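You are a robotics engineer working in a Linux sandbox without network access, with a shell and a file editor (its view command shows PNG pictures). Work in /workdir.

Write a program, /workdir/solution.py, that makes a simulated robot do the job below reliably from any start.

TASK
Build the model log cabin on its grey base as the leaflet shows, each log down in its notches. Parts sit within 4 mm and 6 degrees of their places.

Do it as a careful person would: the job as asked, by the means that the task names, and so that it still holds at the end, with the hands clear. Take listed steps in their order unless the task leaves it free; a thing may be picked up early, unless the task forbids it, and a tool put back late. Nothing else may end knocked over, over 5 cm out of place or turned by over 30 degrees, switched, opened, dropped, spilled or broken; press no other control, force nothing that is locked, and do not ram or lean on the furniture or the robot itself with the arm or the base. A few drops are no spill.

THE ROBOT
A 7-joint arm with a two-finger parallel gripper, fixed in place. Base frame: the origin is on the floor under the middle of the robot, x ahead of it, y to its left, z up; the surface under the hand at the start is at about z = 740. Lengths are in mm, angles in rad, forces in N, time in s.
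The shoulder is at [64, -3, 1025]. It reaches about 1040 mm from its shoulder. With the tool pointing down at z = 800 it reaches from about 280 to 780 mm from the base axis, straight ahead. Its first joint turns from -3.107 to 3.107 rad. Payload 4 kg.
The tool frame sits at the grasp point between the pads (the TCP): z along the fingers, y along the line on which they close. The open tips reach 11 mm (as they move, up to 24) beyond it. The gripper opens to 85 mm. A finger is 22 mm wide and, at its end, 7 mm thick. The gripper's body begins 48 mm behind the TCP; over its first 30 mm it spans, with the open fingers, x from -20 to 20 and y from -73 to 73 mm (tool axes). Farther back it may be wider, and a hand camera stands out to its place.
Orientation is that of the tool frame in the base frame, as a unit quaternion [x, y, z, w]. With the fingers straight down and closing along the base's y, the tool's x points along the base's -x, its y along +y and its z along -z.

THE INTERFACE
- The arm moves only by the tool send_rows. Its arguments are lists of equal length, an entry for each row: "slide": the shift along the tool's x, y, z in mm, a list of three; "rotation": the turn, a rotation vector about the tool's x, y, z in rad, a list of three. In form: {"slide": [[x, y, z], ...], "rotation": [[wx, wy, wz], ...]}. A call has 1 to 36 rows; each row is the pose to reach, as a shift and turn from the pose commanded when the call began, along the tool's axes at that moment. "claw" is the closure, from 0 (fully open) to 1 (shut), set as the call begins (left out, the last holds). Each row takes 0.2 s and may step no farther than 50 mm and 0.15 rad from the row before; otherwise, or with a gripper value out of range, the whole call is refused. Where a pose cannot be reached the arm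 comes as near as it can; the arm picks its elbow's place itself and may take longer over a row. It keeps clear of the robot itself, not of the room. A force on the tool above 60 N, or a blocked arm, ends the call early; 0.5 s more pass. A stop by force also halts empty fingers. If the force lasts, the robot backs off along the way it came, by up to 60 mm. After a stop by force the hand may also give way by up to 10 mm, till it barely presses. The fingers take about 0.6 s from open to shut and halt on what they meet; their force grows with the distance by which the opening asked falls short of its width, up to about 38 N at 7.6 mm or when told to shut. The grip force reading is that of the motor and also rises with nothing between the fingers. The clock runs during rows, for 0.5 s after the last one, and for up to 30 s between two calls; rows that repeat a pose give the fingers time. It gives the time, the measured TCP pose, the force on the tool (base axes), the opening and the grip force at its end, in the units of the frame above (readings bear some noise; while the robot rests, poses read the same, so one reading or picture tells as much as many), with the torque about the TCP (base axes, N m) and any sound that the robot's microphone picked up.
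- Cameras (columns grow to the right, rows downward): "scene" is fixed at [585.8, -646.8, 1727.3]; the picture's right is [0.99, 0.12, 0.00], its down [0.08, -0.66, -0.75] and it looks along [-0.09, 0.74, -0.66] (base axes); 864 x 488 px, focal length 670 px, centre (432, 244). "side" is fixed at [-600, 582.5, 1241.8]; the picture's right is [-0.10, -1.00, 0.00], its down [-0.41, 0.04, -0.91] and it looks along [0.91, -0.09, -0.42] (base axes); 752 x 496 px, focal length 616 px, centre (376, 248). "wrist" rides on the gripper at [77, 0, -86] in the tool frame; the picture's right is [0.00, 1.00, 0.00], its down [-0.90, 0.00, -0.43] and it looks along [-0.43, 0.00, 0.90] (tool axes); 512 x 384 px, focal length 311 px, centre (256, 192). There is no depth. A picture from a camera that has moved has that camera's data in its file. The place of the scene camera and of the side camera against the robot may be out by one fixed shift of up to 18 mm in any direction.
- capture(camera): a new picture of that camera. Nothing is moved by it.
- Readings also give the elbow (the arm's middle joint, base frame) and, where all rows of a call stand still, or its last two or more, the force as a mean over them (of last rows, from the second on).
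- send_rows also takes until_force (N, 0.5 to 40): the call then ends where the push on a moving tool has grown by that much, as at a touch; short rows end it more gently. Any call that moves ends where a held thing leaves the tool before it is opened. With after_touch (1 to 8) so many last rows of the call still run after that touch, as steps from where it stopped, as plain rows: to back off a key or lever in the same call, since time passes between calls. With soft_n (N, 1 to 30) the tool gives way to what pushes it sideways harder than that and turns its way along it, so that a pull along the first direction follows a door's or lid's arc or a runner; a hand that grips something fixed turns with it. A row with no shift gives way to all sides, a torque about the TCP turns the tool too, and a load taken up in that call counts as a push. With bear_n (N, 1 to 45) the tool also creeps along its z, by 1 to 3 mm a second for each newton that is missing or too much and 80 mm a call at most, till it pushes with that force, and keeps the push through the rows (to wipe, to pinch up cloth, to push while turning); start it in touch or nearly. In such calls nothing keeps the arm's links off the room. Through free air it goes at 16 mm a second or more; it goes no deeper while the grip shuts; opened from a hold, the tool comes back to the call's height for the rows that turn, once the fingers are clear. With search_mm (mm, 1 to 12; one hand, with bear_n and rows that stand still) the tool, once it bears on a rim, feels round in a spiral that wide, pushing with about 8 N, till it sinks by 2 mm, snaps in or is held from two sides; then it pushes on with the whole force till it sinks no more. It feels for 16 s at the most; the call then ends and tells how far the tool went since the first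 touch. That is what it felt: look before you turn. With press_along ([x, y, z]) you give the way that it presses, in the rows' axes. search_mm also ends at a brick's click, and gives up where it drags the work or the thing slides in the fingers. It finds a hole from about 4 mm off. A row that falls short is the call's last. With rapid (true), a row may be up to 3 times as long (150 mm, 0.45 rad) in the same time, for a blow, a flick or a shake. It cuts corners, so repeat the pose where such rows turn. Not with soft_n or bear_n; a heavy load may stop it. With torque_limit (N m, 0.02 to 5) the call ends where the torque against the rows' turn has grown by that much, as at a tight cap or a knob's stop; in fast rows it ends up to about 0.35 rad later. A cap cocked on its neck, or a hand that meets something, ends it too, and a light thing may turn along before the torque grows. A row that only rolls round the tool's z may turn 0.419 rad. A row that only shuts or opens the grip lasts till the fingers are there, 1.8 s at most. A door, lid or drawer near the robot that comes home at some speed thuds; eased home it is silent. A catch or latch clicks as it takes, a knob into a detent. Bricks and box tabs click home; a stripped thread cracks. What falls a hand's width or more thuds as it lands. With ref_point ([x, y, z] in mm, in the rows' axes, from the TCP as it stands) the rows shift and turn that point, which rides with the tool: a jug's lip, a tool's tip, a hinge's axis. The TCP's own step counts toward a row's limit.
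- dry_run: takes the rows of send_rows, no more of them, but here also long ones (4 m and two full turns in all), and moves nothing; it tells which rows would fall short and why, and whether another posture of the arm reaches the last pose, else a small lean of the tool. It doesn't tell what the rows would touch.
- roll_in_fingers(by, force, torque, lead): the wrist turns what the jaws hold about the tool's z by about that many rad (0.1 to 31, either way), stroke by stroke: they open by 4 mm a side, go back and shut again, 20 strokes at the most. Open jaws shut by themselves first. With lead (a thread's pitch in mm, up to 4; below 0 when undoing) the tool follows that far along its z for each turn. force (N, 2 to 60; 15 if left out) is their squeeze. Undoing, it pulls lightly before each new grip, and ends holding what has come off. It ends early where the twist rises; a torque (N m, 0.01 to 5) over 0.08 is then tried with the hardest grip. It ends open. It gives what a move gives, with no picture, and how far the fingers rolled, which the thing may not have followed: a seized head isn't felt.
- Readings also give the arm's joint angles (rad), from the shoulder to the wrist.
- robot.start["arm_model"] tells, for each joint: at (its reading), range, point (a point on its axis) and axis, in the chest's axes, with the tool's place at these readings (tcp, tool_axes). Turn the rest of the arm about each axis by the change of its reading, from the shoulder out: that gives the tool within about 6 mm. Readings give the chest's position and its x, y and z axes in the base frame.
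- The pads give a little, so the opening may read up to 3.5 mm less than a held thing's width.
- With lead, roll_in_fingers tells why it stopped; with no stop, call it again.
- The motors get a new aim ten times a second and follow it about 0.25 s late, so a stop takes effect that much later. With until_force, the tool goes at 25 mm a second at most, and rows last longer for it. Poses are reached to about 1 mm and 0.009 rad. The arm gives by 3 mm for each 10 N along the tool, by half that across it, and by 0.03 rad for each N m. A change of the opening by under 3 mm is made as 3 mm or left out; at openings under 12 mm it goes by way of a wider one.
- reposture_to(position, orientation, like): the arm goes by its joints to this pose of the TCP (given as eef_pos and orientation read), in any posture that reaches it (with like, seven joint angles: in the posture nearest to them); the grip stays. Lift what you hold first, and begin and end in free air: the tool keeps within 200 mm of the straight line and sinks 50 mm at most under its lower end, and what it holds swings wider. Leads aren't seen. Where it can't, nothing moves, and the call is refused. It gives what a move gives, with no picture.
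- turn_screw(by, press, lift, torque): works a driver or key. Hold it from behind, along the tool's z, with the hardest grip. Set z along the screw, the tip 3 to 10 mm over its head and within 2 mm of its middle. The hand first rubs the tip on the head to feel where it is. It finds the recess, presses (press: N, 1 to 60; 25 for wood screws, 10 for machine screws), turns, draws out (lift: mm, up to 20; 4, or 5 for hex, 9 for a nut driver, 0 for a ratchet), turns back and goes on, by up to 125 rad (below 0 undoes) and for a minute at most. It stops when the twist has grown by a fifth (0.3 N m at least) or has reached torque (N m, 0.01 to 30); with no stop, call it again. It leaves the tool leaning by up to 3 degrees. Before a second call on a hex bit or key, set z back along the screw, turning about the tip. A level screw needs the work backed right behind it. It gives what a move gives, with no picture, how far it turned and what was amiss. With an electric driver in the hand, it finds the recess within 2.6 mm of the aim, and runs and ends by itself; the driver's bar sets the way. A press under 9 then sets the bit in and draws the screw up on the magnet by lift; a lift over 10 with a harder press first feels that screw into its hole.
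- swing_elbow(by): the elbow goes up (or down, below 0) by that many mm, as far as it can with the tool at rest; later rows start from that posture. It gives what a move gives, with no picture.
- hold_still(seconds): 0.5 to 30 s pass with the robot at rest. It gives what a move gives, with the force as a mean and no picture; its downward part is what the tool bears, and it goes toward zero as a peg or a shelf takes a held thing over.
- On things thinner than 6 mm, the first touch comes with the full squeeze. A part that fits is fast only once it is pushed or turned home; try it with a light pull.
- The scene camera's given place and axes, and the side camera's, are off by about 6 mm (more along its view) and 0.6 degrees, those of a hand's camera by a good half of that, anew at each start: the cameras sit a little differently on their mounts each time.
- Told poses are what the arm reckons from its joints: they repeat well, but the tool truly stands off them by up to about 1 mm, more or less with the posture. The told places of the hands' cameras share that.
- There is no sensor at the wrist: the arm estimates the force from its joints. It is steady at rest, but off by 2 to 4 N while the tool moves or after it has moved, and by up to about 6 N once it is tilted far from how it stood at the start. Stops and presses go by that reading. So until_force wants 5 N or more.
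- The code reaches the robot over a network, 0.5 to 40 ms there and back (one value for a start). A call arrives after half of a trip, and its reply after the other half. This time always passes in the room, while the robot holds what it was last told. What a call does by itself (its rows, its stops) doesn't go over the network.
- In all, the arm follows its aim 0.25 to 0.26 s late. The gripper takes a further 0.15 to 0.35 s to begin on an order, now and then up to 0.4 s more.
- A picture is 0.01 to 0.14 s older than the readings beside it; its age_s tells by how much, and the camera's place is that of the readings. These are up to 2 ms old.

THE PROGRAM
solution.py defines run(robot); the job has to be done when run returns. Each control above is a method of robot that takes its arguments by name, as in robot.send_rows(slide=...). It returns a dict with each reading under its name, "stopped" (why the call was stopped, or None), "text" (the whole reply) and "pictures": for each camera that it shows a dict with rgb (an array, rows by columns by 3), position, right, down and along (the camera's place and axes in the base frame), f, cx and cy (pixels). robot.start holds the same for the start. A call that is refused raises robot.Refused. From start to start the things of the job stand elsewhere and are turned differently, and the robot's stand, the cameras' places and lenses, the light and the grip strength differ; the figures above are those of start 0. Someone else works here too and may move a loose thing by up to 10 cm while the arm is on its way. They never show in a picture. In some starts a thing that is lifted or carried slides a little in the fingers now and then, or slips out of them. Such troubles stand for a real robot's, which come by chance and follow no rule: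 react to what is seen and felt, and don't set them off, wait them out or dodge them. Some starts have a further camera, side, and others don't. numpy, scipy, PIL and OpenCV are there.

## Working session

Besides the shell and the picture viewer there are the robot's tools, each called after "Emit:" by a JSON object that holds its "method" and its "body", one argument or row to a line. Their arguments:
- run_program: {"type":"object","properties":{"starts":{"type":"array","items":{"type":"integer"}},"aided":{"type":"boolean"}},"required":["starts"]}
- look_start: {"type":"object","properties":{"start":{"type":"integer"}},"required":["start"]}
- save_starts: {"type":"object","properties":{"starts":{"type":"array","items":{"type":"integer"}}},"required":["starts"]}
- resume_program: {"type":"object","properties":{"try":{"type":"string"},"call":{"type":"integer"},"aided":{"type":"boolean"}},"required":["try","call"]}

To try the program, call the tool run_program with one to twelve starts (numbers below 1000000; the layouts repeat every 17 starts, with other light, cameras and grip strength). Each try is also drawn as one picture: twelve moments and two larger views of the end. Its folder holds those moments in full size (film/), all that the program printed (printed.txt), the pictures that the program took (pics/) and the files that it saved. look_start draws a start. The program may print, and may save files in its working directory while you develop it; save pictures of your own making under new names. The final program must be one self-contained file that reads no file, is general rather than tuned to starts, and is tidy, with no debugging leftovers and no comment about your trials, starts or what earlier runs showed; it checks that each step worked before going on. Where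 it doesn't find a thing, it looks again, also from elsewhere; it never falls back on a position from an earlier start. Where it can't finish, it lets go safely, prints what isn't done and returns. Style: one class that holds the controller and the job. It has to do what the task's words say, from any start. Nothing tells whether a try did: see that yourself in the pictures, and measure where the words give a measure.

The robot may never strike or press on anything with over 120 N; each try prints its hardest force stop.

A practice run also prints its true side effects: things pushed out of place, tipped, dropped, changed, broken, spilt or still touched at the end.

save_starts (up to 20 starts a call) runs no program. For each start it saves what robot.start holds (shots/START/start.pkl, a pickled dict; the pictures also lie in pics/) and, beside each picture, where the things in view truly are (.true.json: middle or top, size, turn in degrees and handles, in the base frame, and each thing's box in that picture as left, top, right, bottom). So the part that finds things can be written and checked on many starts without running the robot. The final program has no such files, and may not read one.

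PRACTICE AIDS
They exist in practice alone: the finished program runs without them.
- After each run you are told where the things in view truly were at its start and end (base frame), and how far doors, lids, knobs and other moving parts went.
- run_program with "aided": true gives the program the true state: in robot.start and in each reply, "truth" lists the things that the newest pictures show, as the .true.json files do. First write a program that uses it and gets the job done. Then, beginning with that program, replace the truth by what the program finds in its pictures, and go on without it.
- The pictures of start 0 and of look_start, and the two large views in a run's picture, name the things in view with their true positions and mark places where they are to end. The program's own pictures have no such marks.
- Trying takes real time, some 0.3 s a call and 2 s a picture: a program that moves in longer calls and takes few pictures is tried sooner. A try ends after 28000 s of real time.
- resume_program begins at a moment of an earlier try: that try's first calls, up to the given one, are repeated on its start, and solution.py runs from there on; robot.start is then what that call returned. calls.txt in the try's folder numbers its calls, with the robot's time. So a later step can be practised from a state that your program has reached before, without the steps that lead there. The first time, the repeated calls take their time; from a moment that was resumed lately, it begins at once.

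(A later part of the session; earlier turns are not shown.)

Emit:
{"method": "run_program", "body": {
  "starts": [6]
}}

```text
start 6: the program ran to its end; ended at 665 s after 411 calls; force stops 0; side effects: lc chimney is still touched; picture: runs/007_start6/film.png
truly, at the start (base frame, mm): cabin base middle [482.0, 495.0, 752.0], turned 134.0 degrees; cabin door middle [337.0, 282.0, 767.0], turned -40.0 degrees; cross log middle [333.0, 379.0, 751.0], turned 36.0 degrees; cross log middle [260.0, 449.0, 751.0], turned 14.0 degrees; long log middle [497.0, 72.0, 751.0], turned -49.0 degrees; short log middle [686.0, -9.0, 751.0], turned 28.0 degrees; short log middle [860.0, 121.0, 751.0], turned -167.0 degrees; cross log middle [158.0, 482.0, 751.0], turned 59.0 degrees; cross log middle [166.0, 570.0, 751.0], turned 47.0 degrees; long log middle [559.0, 149.0, 751.0], turned -37.0 degrees; short log middle [776.0, 192.0, 751.0], turned 33.0 degrees; short log middle [498.0, 293.0, 751.0], turned -129.0 degrees; cross log middle [110.0, 603.0, 751.0], turned 38.0 degrees; cross log middle [64.0, 713.0, 751.0], turned 51.0 degrees; long log middle [744.0, 372.0, 751.0], turned 138.0 degrees; long log middle [621.0, 183.0, 751.0], turned -45.0 degrees
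truly, at the end (base frame, mm): cabin base middle [482.0, 495.0, 752.0], turned 134.0 degrees; cabin door middle [512.0, 524.0, 781.0], turned 134.0 degrees; cross log middle [526.0, 440.0, 765.0], turned 44.0 degrees; cross log middle [430.0, 541.0, 765.0], turned 44.0 degrees; long log middle [513.0, 522.0, 820.0], turned 133.0 degrees; short log middle [471.0, 566.0, 798.0], turned 134.0 degrees; short log middle [553.0, 479.0, 798.0], turned -46.0 degrees; cross log middle [526.0, 438.0, 787.0], turned 43.0 degrees; cross log middle [430.0, 540.0, 787.0], turned 44.0 degrees; long log middle [443.0, 456.0, 798.0], turned 133.0 degrees; short log middle [471.0, 567.0, 776.0], turned 134.0 degrees; short log middle [554.0, 480.0, 776.0], turned -47.0 degrees; cross log middle [525.0, 438.0, 809.0], turned 43.0 degrees; cross log middle [429.0, 540.0, 809.0], turned 43.0 degrees; long log middle [443.0, 456.0, 820.0], turned 133.0 degrees; long log middle [443.0, 457.0, 776.0], turned 133.0 degrees
Not finished: no chimney is to be found
```

```bash
cd /workdir; ls; ls runs/007_start6; wc -l src/*.py dev/*.py; tail -n 120 runs/007_start6/log.txt
```

```text
__pycache__
build.sh
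dev
pics
runs
shots
solution.py
src
start0
tmp
calls.txt
film
film.png
log.txt
pics
printed.txt
solution.py
trace.pkl
  152 src/a_geo.py
  157 src/b_parts.py
  304 src/c_vision.py
  125 src/d_motion.py
  100 src/e_look.py
   55 src/f_plan.py
  252 src/g_job.py
    4 src/z_run.py
   48 dev/dbg.py
   17 dev/dbg_survey.py
   29 dev/e1.py
   14 dev/e2.py
   18 dev/e3.py
  105 dev/geo.py
   32 dev/lib.py
   16 dev/m1.py
   21 dev/m2.py
    6 dev/m3.py
   20 dev/m4.py
   20 dev/m5.py
    7 dev/m6.py
   27 dev/m7.py
   23 dev/m8.py
  114 dev/meas.py
    7 dev/mont.py
   32 dev/t1.py
    9 dev/t2.py
   16 dev/t3.py
   13 dev/t4.py
   14 dev/t5.py
   18 dev/t6.py
   12 dev/t7.py
   13 dev/t8.py
    7 dev/v1.py
   40 dev/x0.py
 1847 total
251 208s  held 0.48 [-0.19 -0.05  1.11 -0.14 -2.03 -0.06] 22.1
251 208s  cabin [ 0.42 -0.89  0.52 -0.   -0.01 -0.02]
253 209s  held 0.46 [ 0.02 -0.   -0.   -0.04  0.02  0.  ] 22.1
253 209s  cabin [-0.14  0.3   0.21 -0.02  0.02 -0.01]
254 210s    send None err [-0.51  0.13 -0.43 -0.33  0.17  0.19] F [1.0, 0.0, 1.7] open 22.1 
257 212s  cabin [-0.04  0.11 -0.38 -0.02 -0.01  0.07]
257 212s seated cross log 0.48 [-0.17 -0.06  0.19 -0.12 -0.42 -0.09] 0.75
257 213s grip long log 0.25 0.0 -0.0 32
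261 216s    send None err [ 0.03 -1.05 -0.39 -0.05 -0.2   0.12] F [2.8, 1.3, 0.6] open 31.9 
262 217s    send None err [-0.11 -0.88 -0.33  0.05  0.29  0.1 ] F [1.9, 0.9, 0.4] open 22.1 
264 218s  held 0.63 [-0.45 -0.14 -0.44  0.54 -0.82 -0.13] 22.1
267 223s  held 0.56 [ 0.04  0.06  0.   -0.15 -0.12 -0.04] 22.1
267 223s  cabin [ 0.5  -0.08 -0.13  0.04 -0.   -0.06]
269 225s  held 0.53 [0.02 0.06 0.06 0.03 0.07 0.03] 22.1
269 225s  cabin [-0.35  0.2   0.16 -0.01 -0.01 -0.02]
270 226s    send None err [ 0.21 -0.42 -0.3  -0.08 -0.13 -0.17] F [1.3, 1.0, -0.9] open 22.1 
273 228s  cabin [-0.28 -0.   -0.18  0.   -0.01 -0.08]
273 228s seated long log 0.47 [-0.57 -0.4   0.16 -0.2   0.11  0.33] 0.38
273 228s grip long log 1.91 -0.12 0.39 32
277 231s    send None err [ 0.29 -0.11  0.29 -0.    0.09  0.2 ] F [2.6, -1.3, 1.0] open 31.9 
278 231s    send None err [ 0.25 -0.09  0.25 -0.03  0.08  0.06] F [2.8, -1.2, 0.9] open 22.1 
280 233s  held 0.47 [ 0.01  0.25  0.75  0.31  0.21 -0.25] 22.1
282 236s  held 0.49 [ 0.15 -0.03  0.24  0.01  0.06  0.04] 22.1
282 236s  cabin [ 0.01 -0.44 -0.22  0.01  0.06 -0.09]
284 237s  held 0.42 [0.04 0.01 0.04 0.06 0.01 0.02] 22.1
284 237s  cabin [ 0.    0.02 -0.26  0.   -0.03  0.02]
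285 238s    send None err [ 0.09  0.06  0.28  0.05 -0.16 -0.13] F [3.2, 1.1, -0.2] open 22.1 
288 240s  cabin [ 0.38 -0.04  0.35  0.01 -0.05 -0.  ]
288 240s seated long log 0.46 [-0.24 -0.48  0.65  0.18 -0.42  0.14] 1.39
288 241s grip gable 0.13 0.0 -0.0 24
292 245s    send None err [-0.2   0.41  0.09  0.04  0.03 -0.23] F [2.4, -0.6, 0.2] open 24.0 
293 246s    send None err [-0.17  0.21 -0.02  0.04  0.02 -0.19] F [2.5, -0.6, 0.4] open 12.0 
295 247s  held 0.62 [-0.16  0.15  3.91 -1.2  -3.4  -0.15] 12.0
297 251s  held 0.48 [-0.82 -0.68 -2.12 -1.19  2.74  0.07] 12.0
297 251s  cabin [-0.28 -0.06  0.18 -0.06  0.02  0.04]
299 253s  held 0.5 [-1.09 -0.04  2.34 -0.15 -1.13 -0.07] 12.0
299 253s  cabin [ 0.08  0.55 -0.38  0.06  0.01 -0.01]
300 255s    send None err [ 0.99 -0.14 -3.56  0.36 -0.07  0.18] F [0.1, 2.3, 5.2] open 12.0 
302 257s  held 0.52 [-0.09  0.09 -0.22  0.06 -0.08 -0.09] 12.0
302 257s  cabin [-0.28 -0.15  0.54 -0.04 -0.03  0.09]
304 258s  held 0.49 [ 0.07 -0.02 -0.05 -0.09  0.06 -0.05] 12.0
304 258s  cabin [ 0.11  0.5  -0.11  0.    0.01 -0.18]
305 260s    send None err [ 0.68 -0.13 -2.83 -0.16  0.03 -0.29] F [1.9, -1.0, 4.0] open 12.0 
307 262s  held 0.5 [-0.7   0.    0.41  0.01 -0.26 -0.12] 12.0
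307 262s  cabin [ 0.23  0.18 -0.2   0.04  0.   -0.02]
309 264s  held 0.53 [ 0.11 -0.06 -0.03 -0.07 -0.13 -0.  ] 12.0
309 264s  cabin [ 0.    0.86 -0.03 -0.02 -0.    0.01]
310 267s    send fell short err [ 0.86  0.62 -4.14  0.07  0.08  0.44] F [0.8, -0.4, 5.9] open 12.0 [0.499, 1.004, -0.712, 1.005, 0.663, 1.293, -0.358]
311 268s    send fell short err [-0.27 -0.26  4.59  0.04  0.2  -0.18] F [1.9, -0.1, -0.7] open 12.0 [0.49, 1.004, -0.738, 1.011, 0.684, 1.302, -0.361]
312 269s  held 0.52 [-0.12  0.02  0.23  0.01 -0.39 -0.05] 12.0
312 269s  cabin [ 0.29  0.07 -0.42  0.01  0.01  0.07]
314 271s  held 0.51 [-0.14  0.    0.17 -0.01 -0.08 -0.04] 12.0
314 271s  cabin [ 0.    0.18 -0.09 -0.01  0.01  0.01]
314 271s ASIDE
316 275s  held 0.6 [ 3.46  0.08 -3.69  0.14 -0.36  0.06] 12.0
318 276s  held 0.59 [-0.07  0.12  0.01  0.15 -0.    0.04] 12.0
319 277s    send None err [-0.22  0.25 -1.08 -0.22 -0.41 -0.33] F [0.4, 2.9, 2.7] open 12.0 
322 279s grip gable 0.05 0.0 -0.0 24
326 282s    send None err [-0.01 -0.28  0.3  -0.03 -0.18  0.25] F [0.0, 1.3, 1.0] open 24.5 
327 283s    send None err [ 0.08 -0.29 -0.15 -0.    0.26 -0.15] F [0.4, 1.1, 2.2] open 12.0 
329 284s  held 0.62 [-0.15  0.06 -0.33 -1.03  2.06  0.17] 12.0
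331 288s  held 0.51 [ 0.25  0.33  0.28  0.34 -0.05  0.05] 12.0
331 288s  cabin [ 0.07 -0.2   0.22  0.03 -0.02 -0.04]
333 290s  held 0.5 [-0.1   0.08  0.19  0.05  0.21 -0.06] 12.0
333 290s  cabin [-0.08 -0.15 -0.25  0.01  0.01 -0.01]
334 291s    send None err [ 0.5   0.34 -1.11 -0.07 -0.24 -0.  ] F [0.2, 0.6, 1.5] open 12.0 
337 295s  cabin [-0.19 -0.12 -0.16 -0.03 -0.   -0.04]
337 295s seated gable 0.41 [-0.42  0.24 -0.03 -1.3   0.15  0.03] 0.47
337 295s grip gable 0.16 0.0 -0.0 24
341 298s    send None err [-0.3  -0.16  0.28 -0.11 -0.02 -0.3 ] F [1.4, 1.4, 1.9] open 24.5 
342 299s    send None err [-0.34 -0.2   0.04 -0.09 -0.02 -0.26] F [1.4, 1.5, 2.1] open 12.0 
344 300s  held 0.63 [-0.26 -0.22  0.26 -1.26 -1.8  -0.24] 12.0
346 307s  held 0.52 [-0.25  0.19  0.21 -0.12  0.08 -0.09] 12.0
346 308s  cabin [-0.83 -0.11  0.61  0.01  0.01 -0.21]
348 309s  held 0.5 [-0.52 -0.32  1.76 -0.69  1.15  0.05] 12.0
348 310s  cabin [ 0.26 -0.07 -0.04  0.03 -0.   -0.18]
349 312s    send None err [ 0.83 -0.57 -1.1  -0.   -0.01  0.02] F [0.7, 1.9, 4.0] open 12.0 
352 315s  cabin [-0.02  0.    0.16 -0.   -0.01 -0.07]
352 315s seated gable 0.34 [-0.47  0.94 -0.17 -0.31 -0.22  0.06] 0.51
352 315s grip beam 0.59 0.0 -0.2 22
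356 319s    send None err [ 0.04 -0.15  0.58 -0.    0.03  0.33] F [1.1, -0.7, 1.1] open 21.1 
357 320s    send None err [ 0.11 -0.19  0.47 -0.17  0.07 -0.32] F [0.6, -0.2, 1.0] open 12.0 
359 321s  held 0.57 [-0.48  0.22  0.7   0.13  0.06 -0.21] 12.0
361 323s  held 0.54 [ 0.02  0.02  0.25  0.03 -0.16  0.06] 12.0
361 324s  cabin [ 0.37 -0.73 -0.34 -0.03  0.02 -0.27]
363 325s  held 0.57 [ 0.01 -0.01  0.27  0.04 -0.15  0.03] 12.0
363 325s  cabin [-0.3   0.48  0.39  0.01 -0.01  0.11]
364 327s    send None err [-0.33  0.16  0.58  0.04  0.03  0.21] F [1.1, -0.4, -0.6] open 12.0 
367 329s  cabin [ 0.01 -0.1  -0.18 -0.01 -0.04  0.17]
367 329s seated beam 0.32 [-0.16 -0.22  0.23  0.36 -0.05 -0.16] 0.34
367 329s grip roof 1.04 0.0 0.48 24
371 333s    send None err [-0.52  0.68  0.86  0.01 -0.12  0.01] F [2.1, -0.9, 0.1] open 24.7 
372 334s    send None err [-0.55  0.49  0.56  0.01 -0.1   0.01] F [2.0, -1.2, 0.4] open 13.9 
374 335s  held 0.71 [-0.17  0.08  1.15  0.04 -0.23 -0.02] 13.9
376 342s  held 0.74 [-0.17  0.05  0.02 -0.02  0.16 -0.04] 13.9
376 342s  cabin [-0.    0.   -0.33  0.    0.04  0.  ]
378 343s  held 0.73 [ 0.05 -0.02  0.02 -0.01  0.03  0.01] 13.9
378 343s  cabin [0. 0. 0. 0. 0. 0.]
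379 344s    send None err [ 0.54 -0.14 -1.26 -0.06 -0.09  0.09] F [-1.5, 1.2, 2.3] open 13.9 
382 347s  cabin [0. 0. 0. 0. 0. 0.]
382 347s seated roof 0.7 [-0.21  0.63  1.53 -0.    0.22 -0.19] 1.93
382 362s grip chimney 7.55 0.06 -0.0 31
386 370s    send None err [ 0.21  1.   -0.19  0.04 -0.23 -0.36] F [1.6, 0.1, 1.0] open 31.2 
387 370s    send None err [ 0.32  0.8  -0.56 -0.03  0.04  0.27] F [1.7, 0.6, 2.2] open 22.1 
389 371s  held 0.84 [-0.17 -0.08  1.4   0.74  0.77 -0.02] 22.1
391 377s  held 0.65 [-0.29 -1.18  0.97 -1.09  0.37 -0.07] 22.1
391 377s  cabin [-0.7   0.05  0.1   0.02  0.01 -0.34]
391 377s ASIDE
393 774s  held 0.83 [ 0.42  0.97 -0.64  1.06 -0.54  0.06] 22.1
395 775s  held 0.76 [-0.01 -0.11  0.06 -0.09 -0.02  0.  ] 22.1
396 776s    send None err [ 0.44 -0.33 -1.9   0.05  0.15  0.12] F [-1.0, 0.7, 4.1] open 22.1 
398 777s  held 0.78 [ 0.01 -0.03  0.05 -0.02 -0.02  0.  ] 22.1
400 778s  held 0.75 [-0.01 -0.55  0.34 -0.67  0.03 -0.01] 22.1
401 779s    send None err [ 0.34  0.03 -2.1   0.14  0.04  0.12] F [0.4, 0.9, 2.9] open 22.1 
403 780s  held 0.77 [ 0.02  0.08 -0.02  0.11 -0.02  0.01] 22.1
405 781s  held 0.75 [-0.    0.05 -0.02  0.08 -0.    0.01] 22.1
406 782s    send None err [-0.2   0.41 -1.77  0.09 -0.29  0.11] F [0.3, 0.3, 4.5] open 22.1 
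408 783s  held 0.8 [ 0.    0.03 -0.01  0.06 -0.01  0.  ] 22.1
410 784s  held 0.77 [ 0.    0.03 -0.02  0.08 -0.01  0.  ] 22.1
411 785s end [ 1.04 -2.63 -0.31 -3.98 -3.28  4.45] 739.55 665.2
```

```bash
cd /workdir; cat src/a_geo.py src/b_parts.py
```

```text
"""Builds the model log cabin on its base, step by step as the leaflet shows.

Every part is a union of convex pieces. The wrist camera finds a part by its colour in plan views
of the table and then fits its edges. The same models serve to choose grasps that keep clear.
Lengths are in mm and angles in rad.
"""
import itertools
from functools import lru_cache
from types import SimpleNamespace as Record

import cv2
import numpy as np
from scipy.optimize import least_squares
from scipy.spatial import ConvexHull
from scipy.spatial.transform import Rotation

PI = np.pi
TABLE = 740.0


# ---------------------------------------------------------------- geometry

def pose(position=(0, 0, 0), turn=(0, 0, 0)):
    """A 4 x 4 pose from a position and a rotation vector."""
    T = np.eye(4)
    T[:3, :3] = cv2.Rodrigues(np.array(turn, float))[0]
    T[:3, 3] = position
    return T


def flat(x, y, z, yaw=0.0):
    """A level pose."""
    return pose((x, y, z), (0, 0, yaw))


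def turned(x=0.0, y=0.0, z=0.0):
    return pose(turn=(x, y, z))


def apply(T, points):
    return np.asarray(points) @ T[:3, :3].T + T[:3, 3]


def inv(T):
    return np.linalg.inv(T)


def norm(v, axis=-1):
    return np.linalg.norm(v, axis=axis)


def twist(T):
    """Position and rotation vector of a pose."""
    return np.r_[T[:3, 3], Rotation.from_matrix(T[:3, :3]).as_rotvec()]


def untwist(change):
    return pose(change[:3], change[3:])


def apart(A, B):
    """Distance and angle between two poses."""
    change = twist(inv(A) @ B)
    return norm(change[:3]), norm(change[3:])


def yaw_of(T):
    return np.arctan2(T[1, 0], T[0, 0])


def wrap(angle, period=2 * PI):
    return (angle + period / 2) % period - period / 2


def box(xs, ys, zs):
    return np.array(list(itertools.product(xs, ys, zs)), float)


def bar(xs, section):
    """A prism along x with the given (y, z) section."""
    return np.array([(x, y, z) for x in xs for y, z in section], float)


def solid(pieces, step=4.0):
    """A union of convex pieces: their planes, and points along the union's edges."""
    planes, edges = [], []
    for corners in pieces:
        faces = ConvexHull(corners).equations
        faces = faces[np.unique(faces.round(3) + 0.0, axis=0, return_index=True)[1]]
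        planes.append(faces)
        on = np.abs(corners @ faces[:, :3].T + faces[:, 3]) < 1e-2
        for i, j in itertools.combinations(range(len(corners)), 2):
            length = norm(corners[j] - corners[i])
            if (on[i] & on[j]).sum() >= 2 and length > 2.5:
                n = max(2, round(length / step))
                along = (corners[j] - corners[i]) / length
                edges += [np.r_[corners[i] + along * length * (k + 0.5) / n, along] for k in range(n)]
    most = max(map(len, planes))
    shape = Record(pieces=pieces, corners=np.vstack(pieces),
                   planes=np.array([np.resize(p, (most, 4)) for p in planes]).swapaxes(0, 1))
    shape.radius = norm(shape.corners).max()
    edges = np.array(edges)
    edges = edges[np.unique(edges[:, :3].round(1), axis=0, return_index=True)[1]]
    points, along = edges[:, :3], edges[:, 3:]

    # An edge between two pieces that lie flush is none; of the others, keep the faces on both sides.
    u = np.cross(along, (0.31, 0.57, 0.76))
    u /= norm(u)[:, None]
    turn = np.linspace(0, 2 * PI, 72, endpoint=False)[:, None]
    ring = u[:, None] * np.cos(turn) + np.cross(along, u)[:, None] * np.sin(turn)
    inside = depth(shape, points[:, None] + 0.2 * ring) > -1e-6
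    count = inside.sum(1)
    real = (np.abs(count - 36) > 3) & (count < 70) & (count > 0)
    rows = np.arange(len(points))
    sides = np.stack([ring[rows, (inside & ~np.roll(inside, k, 1)).argmax(1)] for k in (1, -1)], 1)
    reach = np.arange(0.5, 6.1, 0.5)
    level = depth(shape, points[:, None, None] + sides[:, :, None] * reach[:, None])
    width = 0.5 + 0.5 * np.cumprod(np.abs(level) < 0.1 + 0.09 * reach, axis=2).sum(2)
    shape.points, shape.along, shape.sides = points[real], along[real], (sides * width[..., None])[real]
    shape.wire = np.vstack([shape.points, np.unique(shape.corners, axis=0)])
    return shape


def depth(shape, points):
    """How deep the points lie in a solid; below zero outside."""
    heights = shape.planes[..., :3] @ points.reshape(-1, 3).T + shape.planes[..., 3:]
    return -heights.max(0).min(0).reshape(points.shape[:-1])


def hidden(shape, eye, points, slack=0.4):
    """Which of the points a solid hides from the eye (all in the solid's frame)."""
    start = (shape.planes[..., :3] @ eye + shape.planes[..., 3] + slack * 0.2)[..., None]
    rate = shape.planes[..., :3] @ (points - eye).T
    rate[np.abs(rate) < 1e-9] = 1e-9
    t = -start / rate
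    enter = np.where(rate < 0, t, 0).max(0)
    leave = np.where(rate > 0, t, 9).min(0)
    return ((enter < leave) & (enter < 1 - slack / norm(points - eye))).any(0)


def gap(shape, T, things, most=20.0):
    """The least distance from a solid at T to the things, up to `most`; below zero where they overlap."""
    for thing in things:
        A = inv(thing.T) @ T
        if norm(A[:3, 3]) < shape.radius + thing.shape.radius + most:
            for body, points in ((thing.shape, apply(A, shape.wire)), (shape, apply(inv(A), thing.shape.wire))):
                near = ((points > body.corners.min(0) - most) & (points < body.corners.max(0) + most)).all(1)
                if near.any():
                    most = min(most, -depth(body, points[near]).max())
                if most < 0:
                    return most
    return most


# ---------------------------------------------------------------- the kit

BROWN, GREEN, NEUTRAL, ODD, PALE = range(5)


def chamfered(y, z, cut):
    """A rectangular section with its corners cut off."""
    return [(s * a, t * b) for a, b in ((y, z - cut), (y - cut, z)) for s in (1, -1) for t in (1, -1)]


def log(start, end, notches, half=False):
    """The pieces of a log along x, notched from above and below."""
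    xs = [start] + [x + s * 12.5 for x in notches for s in (-1, 1)] + [end]
    sections = [chamfered(11, 11, 4.8), list(itertools.product((-11, 11), (-5.5, 5.5)))]
    if half:
        sections = [[p for p in section if p[1] > 0] + [(11, 0), (-11, 0)] for section in sections]
    return [bar(xs[i:i + 2], sections[i % 2]) for i in range(len(xs) - 1)]


def base_pieces():
    pieces = [box((-111.7, 111.7), (-99.7, 87.7), (0, 13.8)), box((-26, 26), (-92, -68), (13.8, 19))]
    for y, sill in ((48, (-96, 96, (-70, 70))), (-48, (-96, -23.5, (-70,))), (-48, (23.5, 96, (70,)))):
        pieces += [piece + (0, y, 14) for piece in log(*sill, half=True)]
    return pieces + [box((-22, 22), (-48 + s * 7, -48 + s * 15), (13.8, 22.7)) for s in (1, -1)]


def gable_pieces():
    slopes = [np.array([(s * x, y, z) for x, z in ((74, 11), (7, 11), (7, 50)) for y in (-7, 7)], float)
              for s in (1, -1)]
    return log(-74, 74, (-48, 48)) + slopes + [box((-7, 7), (-7, 7), (11, 37))]


def roof_pieces():
    slopes = [bar((-104, 104), [(0, 49), (0, 54), (s * 85.5, 0), (s * 85.5, 4.6)]) for s in (1, -1)]
    ridge = [box((s * 12.5, s * 104), (-7, 7), (50, 68)) for s in (1, -1)]
    return slopes + ridge + [box((-12.2, 12.2), (-12.2, 12.2), (49, 55.7)), bar((-3, 3), [(-3, 55), (3, 55), (-3, 67), (3, 67)])]


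def door_pieces():
    return [np.vstack([box((-22, 22), (-4.5, 4.5), (-25.5, 25.5)), box((-20.5, 20.5), (-6, 6), (-25.5, 25.5)),
                       box((-20.5, 20.5), (-4.5, 4.5), (-27, 27))])]


def leaflet_pieces():
    return [bar((-208.5, 208.5), [(0, 0), (3, 0), (139, 269), (142, 269)]), box((-208.5, 208.5), (3, 190), (0, 2))]


def kind_of(pieces, count, colour, alike, least, **handling):
    """alike: turns that leave the part looking the same; least: the score from which it counts as seen.

    For handling: it is `width` thick between the fingers, held at one of `xs` and the height `at`, with the tips
    no lower than `low`. It meets its seat `lead` above its place, and may be let go rolled by `slack`.
    """
    return Record(pieces=pieces, count=count, colour=colour, alike=alike, least=least, **handling)


def both_ways(*values):
    return sorted({s * value for value in values for s in (1, -1)}, key=abs)


HALF_TURN = [turned(), turned(z=PI)]
OVER = [A @ B for B in (turned(), turned(PI)) for A in HALF_TURN]
LOG = dict(width=22, at=0, low=-8.5, lead=5.5, slack=0.16)
KINDS = {
    'base': kind_of(base_pieces(), 1, NEUTRAL, [turned()], 0.1),
    'leaflet': kind_of(leaflet_pieces(), 1, NEUTRAL, [turned()], 0.05),
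    'roof': kind_of(roof_pieces(), 1, GREEN, HALF_TURN, 0.18,
                    width=14, xs=both_ways(26, 36), at=63, low=53, lead=8, slack=0.08),
    'gable': kind_of(gable_pieces(), 2, BROWN, HALF_TURN, 0.24,
                     width=14, xs=both_ways(0, 14), at=29, low=16, lead=5.5, slack=0.08),
    'long log': kind_of(log(-96, 96, (-70, 70)), 4, BROWN, OVER, 0.24, xs=both_ways(0, 20, 40), **LOG),
    'cross log': kind_of(log(-74, 74, (-48, 48)), 6, BROWN, OVER, 0.24, xs=both_ways(0, 11, 22), **LOG),
    'short log': kind_of(log(-36.5, 36.5, (10.5,)), 4, BROWN, OVER[::2], 0.24, xs=(-14, -9), **LOG),
    'beam': kind_of([bar((-96, 96), chamfered(6, 6, 1.7))], 1, PALE,
                    [A @ turned(k * PI / 2) for k in range(4) for A in HALF_TURN], 0.11,
                    width=12, xs=both_ways(0, 20, 40), at=1, low=-3.7, lead=13, slack=0.08),
    'door': kind_of(door_pieces(), 1, NEUTRAL, OVER, 0.12, width=12, xs=(0,), at=15, low=2, lead=9, slack=0.08),
    'chimney': kind_of([box((-10.5, 10.5), (-10.5, 10.5), (-20, 20))], 1, ODD,
                       [turned(z=k * PI / 2) for k in range(4)], 0.18,
                       width=21, xs=(0,), at=11, low=0, lead=12.5, slack=0.0),
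}


def steps():
    """The leaflet's steps: each part with its place on the base, whose door side is -y."""
    def across(kind, z):
        return [(kind, flat(x, 0, z, PI / 2)) for x in (-70, 70)]

    def walls(z):
        return [('short log', flat(-59.5, -48, z, PI)), ('short log', flat(59.5, -48, z)), ('long log', flat(0, 48, z))]

    return [[('door', flat(0, -48, 41))], across('cross log', 25), walls(36), across('cross log', 47), walls(58),
            across('cross log', 69), [('long log', flat(0, y, 80)) for y in (-48, 48)], across('gable', 91),
            [('beam', flat(0, 0, 134))], [('roof', flat(0, 0, 95.7))], [('chimney', flat(0, 0, 171.4))]]


@lru_cache(maxsize=None)
def shape_of(kind):
    return solid(KINDS[kind].pieces, 12.0 if kind == 'leaflet' else 4.0)


def thing(kind, T):
    return Record(kind=kind, shape=shape_of(kind), T=T, held=False, place=None)


def resting(kind, T, level):
    """The pose T, raised or lowered till the part touches the level."""
    return flat(0, 0, level - apply(T, shape_of(kind).corners)[:, 2].min()) @ T


# ---------------------------------------------------------------- the hand

UPPER_ARM, FOREARM, HAND, SPAN = 420.8, 314.4, 309.5, 728.0
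OPENINGS = (0, 8.8, 12.4, 17.2, 21.2, 25.2, 29.2, 34.4, 42.4, 51.2, 68.4, 85.2)
CLAWS = (1, 0.9, 0.85, 0.8, 0.75, 0.7, 0.65, 0.6, 0.5, 0.4, 0.2, 0)
DOWN = turned(PI)
MOUNT = pose((76.8, 0, -86.1), (0, -0.4448, 0)) @ turned(z=PI / 2)


def finger_tip(opening):
    """How far the finger tips reach beyond the TCP."""
    return np.sqrt(57.5 ** 2 - (opening / 2 - 5.5) ** 2) - 34


@lru_cache(maxsize=None)
def hand_shape(opening, grow=0.0):
    tip, pieces = finger_tip(opening), []
    for s in (1, -1):
        def level(x, out, z):
            return box((-x - grow, x + grow), (s * (opening / 2 - grow), s * (opening / 2 + out + grow)), (z,))
        pieces += [np.vstack([level(11, 7, tip + grow), level(11, 7, tip - 38)]),
                   np.vstack([level(7, 11, tip - 6.5), level(7, 13.5, tip - 12), level(9, 31, tip - 47)]),
                   np.vstack([level(19.5, 14, tip - 39), box((-19.5, 19.5), (s * 8, s * 22), (-75,))]),
                   np.vstack([level(14, 31, tip - 46), box((-14, 14), (s * 10, s * 70), (-70,))])]
    pieces += [box((-20, 20), (-25, 25), (-48, -70)), box((-20, 20), (-70, 70), (-70, -100))]
    if not grow:
        pieces += [box((-60, 97), (-45, 45), (-84, -170)), box((-45, 45), (-45, 45), (-170, -330))]
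    return solid(pieces, 8.0)


@lru_cache(maxsize=None)
def grips(kind):
    """Ways to hold a part: the tool's pose in its frame once held and while taking it, and what speaks against each."""
    hold, found = KINDS[kind], []
    tips = box((-9.5, 9.5), (-hold.width / 2 - 11, hold.width / 2 + 11), (0,))
    for x, pitch, roll, flip, shallow in itertools.product(hold.xs, np.linspace(-0.7, 0.7, 15), np.linspace(-0.36, 0.36, 13),
                                                           (0, PI), (0, 4)):
        centre = pose((x, 0, hold.at))
        take = centre @ turned(roll) @ turned(y=pitch) @ turned(z=flip) @ DOWN
        beyond = (hold.low + shallow - 2 * abs(roll) - apply(take, tips)[:, 2].min()) / take[2, 2]
        if beyond > -0.5:
            take = take @ pose((0, 0, beyond - finger_tip(hold.width)))
            found.append((centre @ turned(-roll) @ inv(centre) @ take, take,
                          1.5 * abs(pitch) + 8 * abs(roll) + 0.1 * shallow + abs(abs(x) - abs(hold.xs[0])) / 40))
    return [np.array(column) for column in zip(*found)]
```

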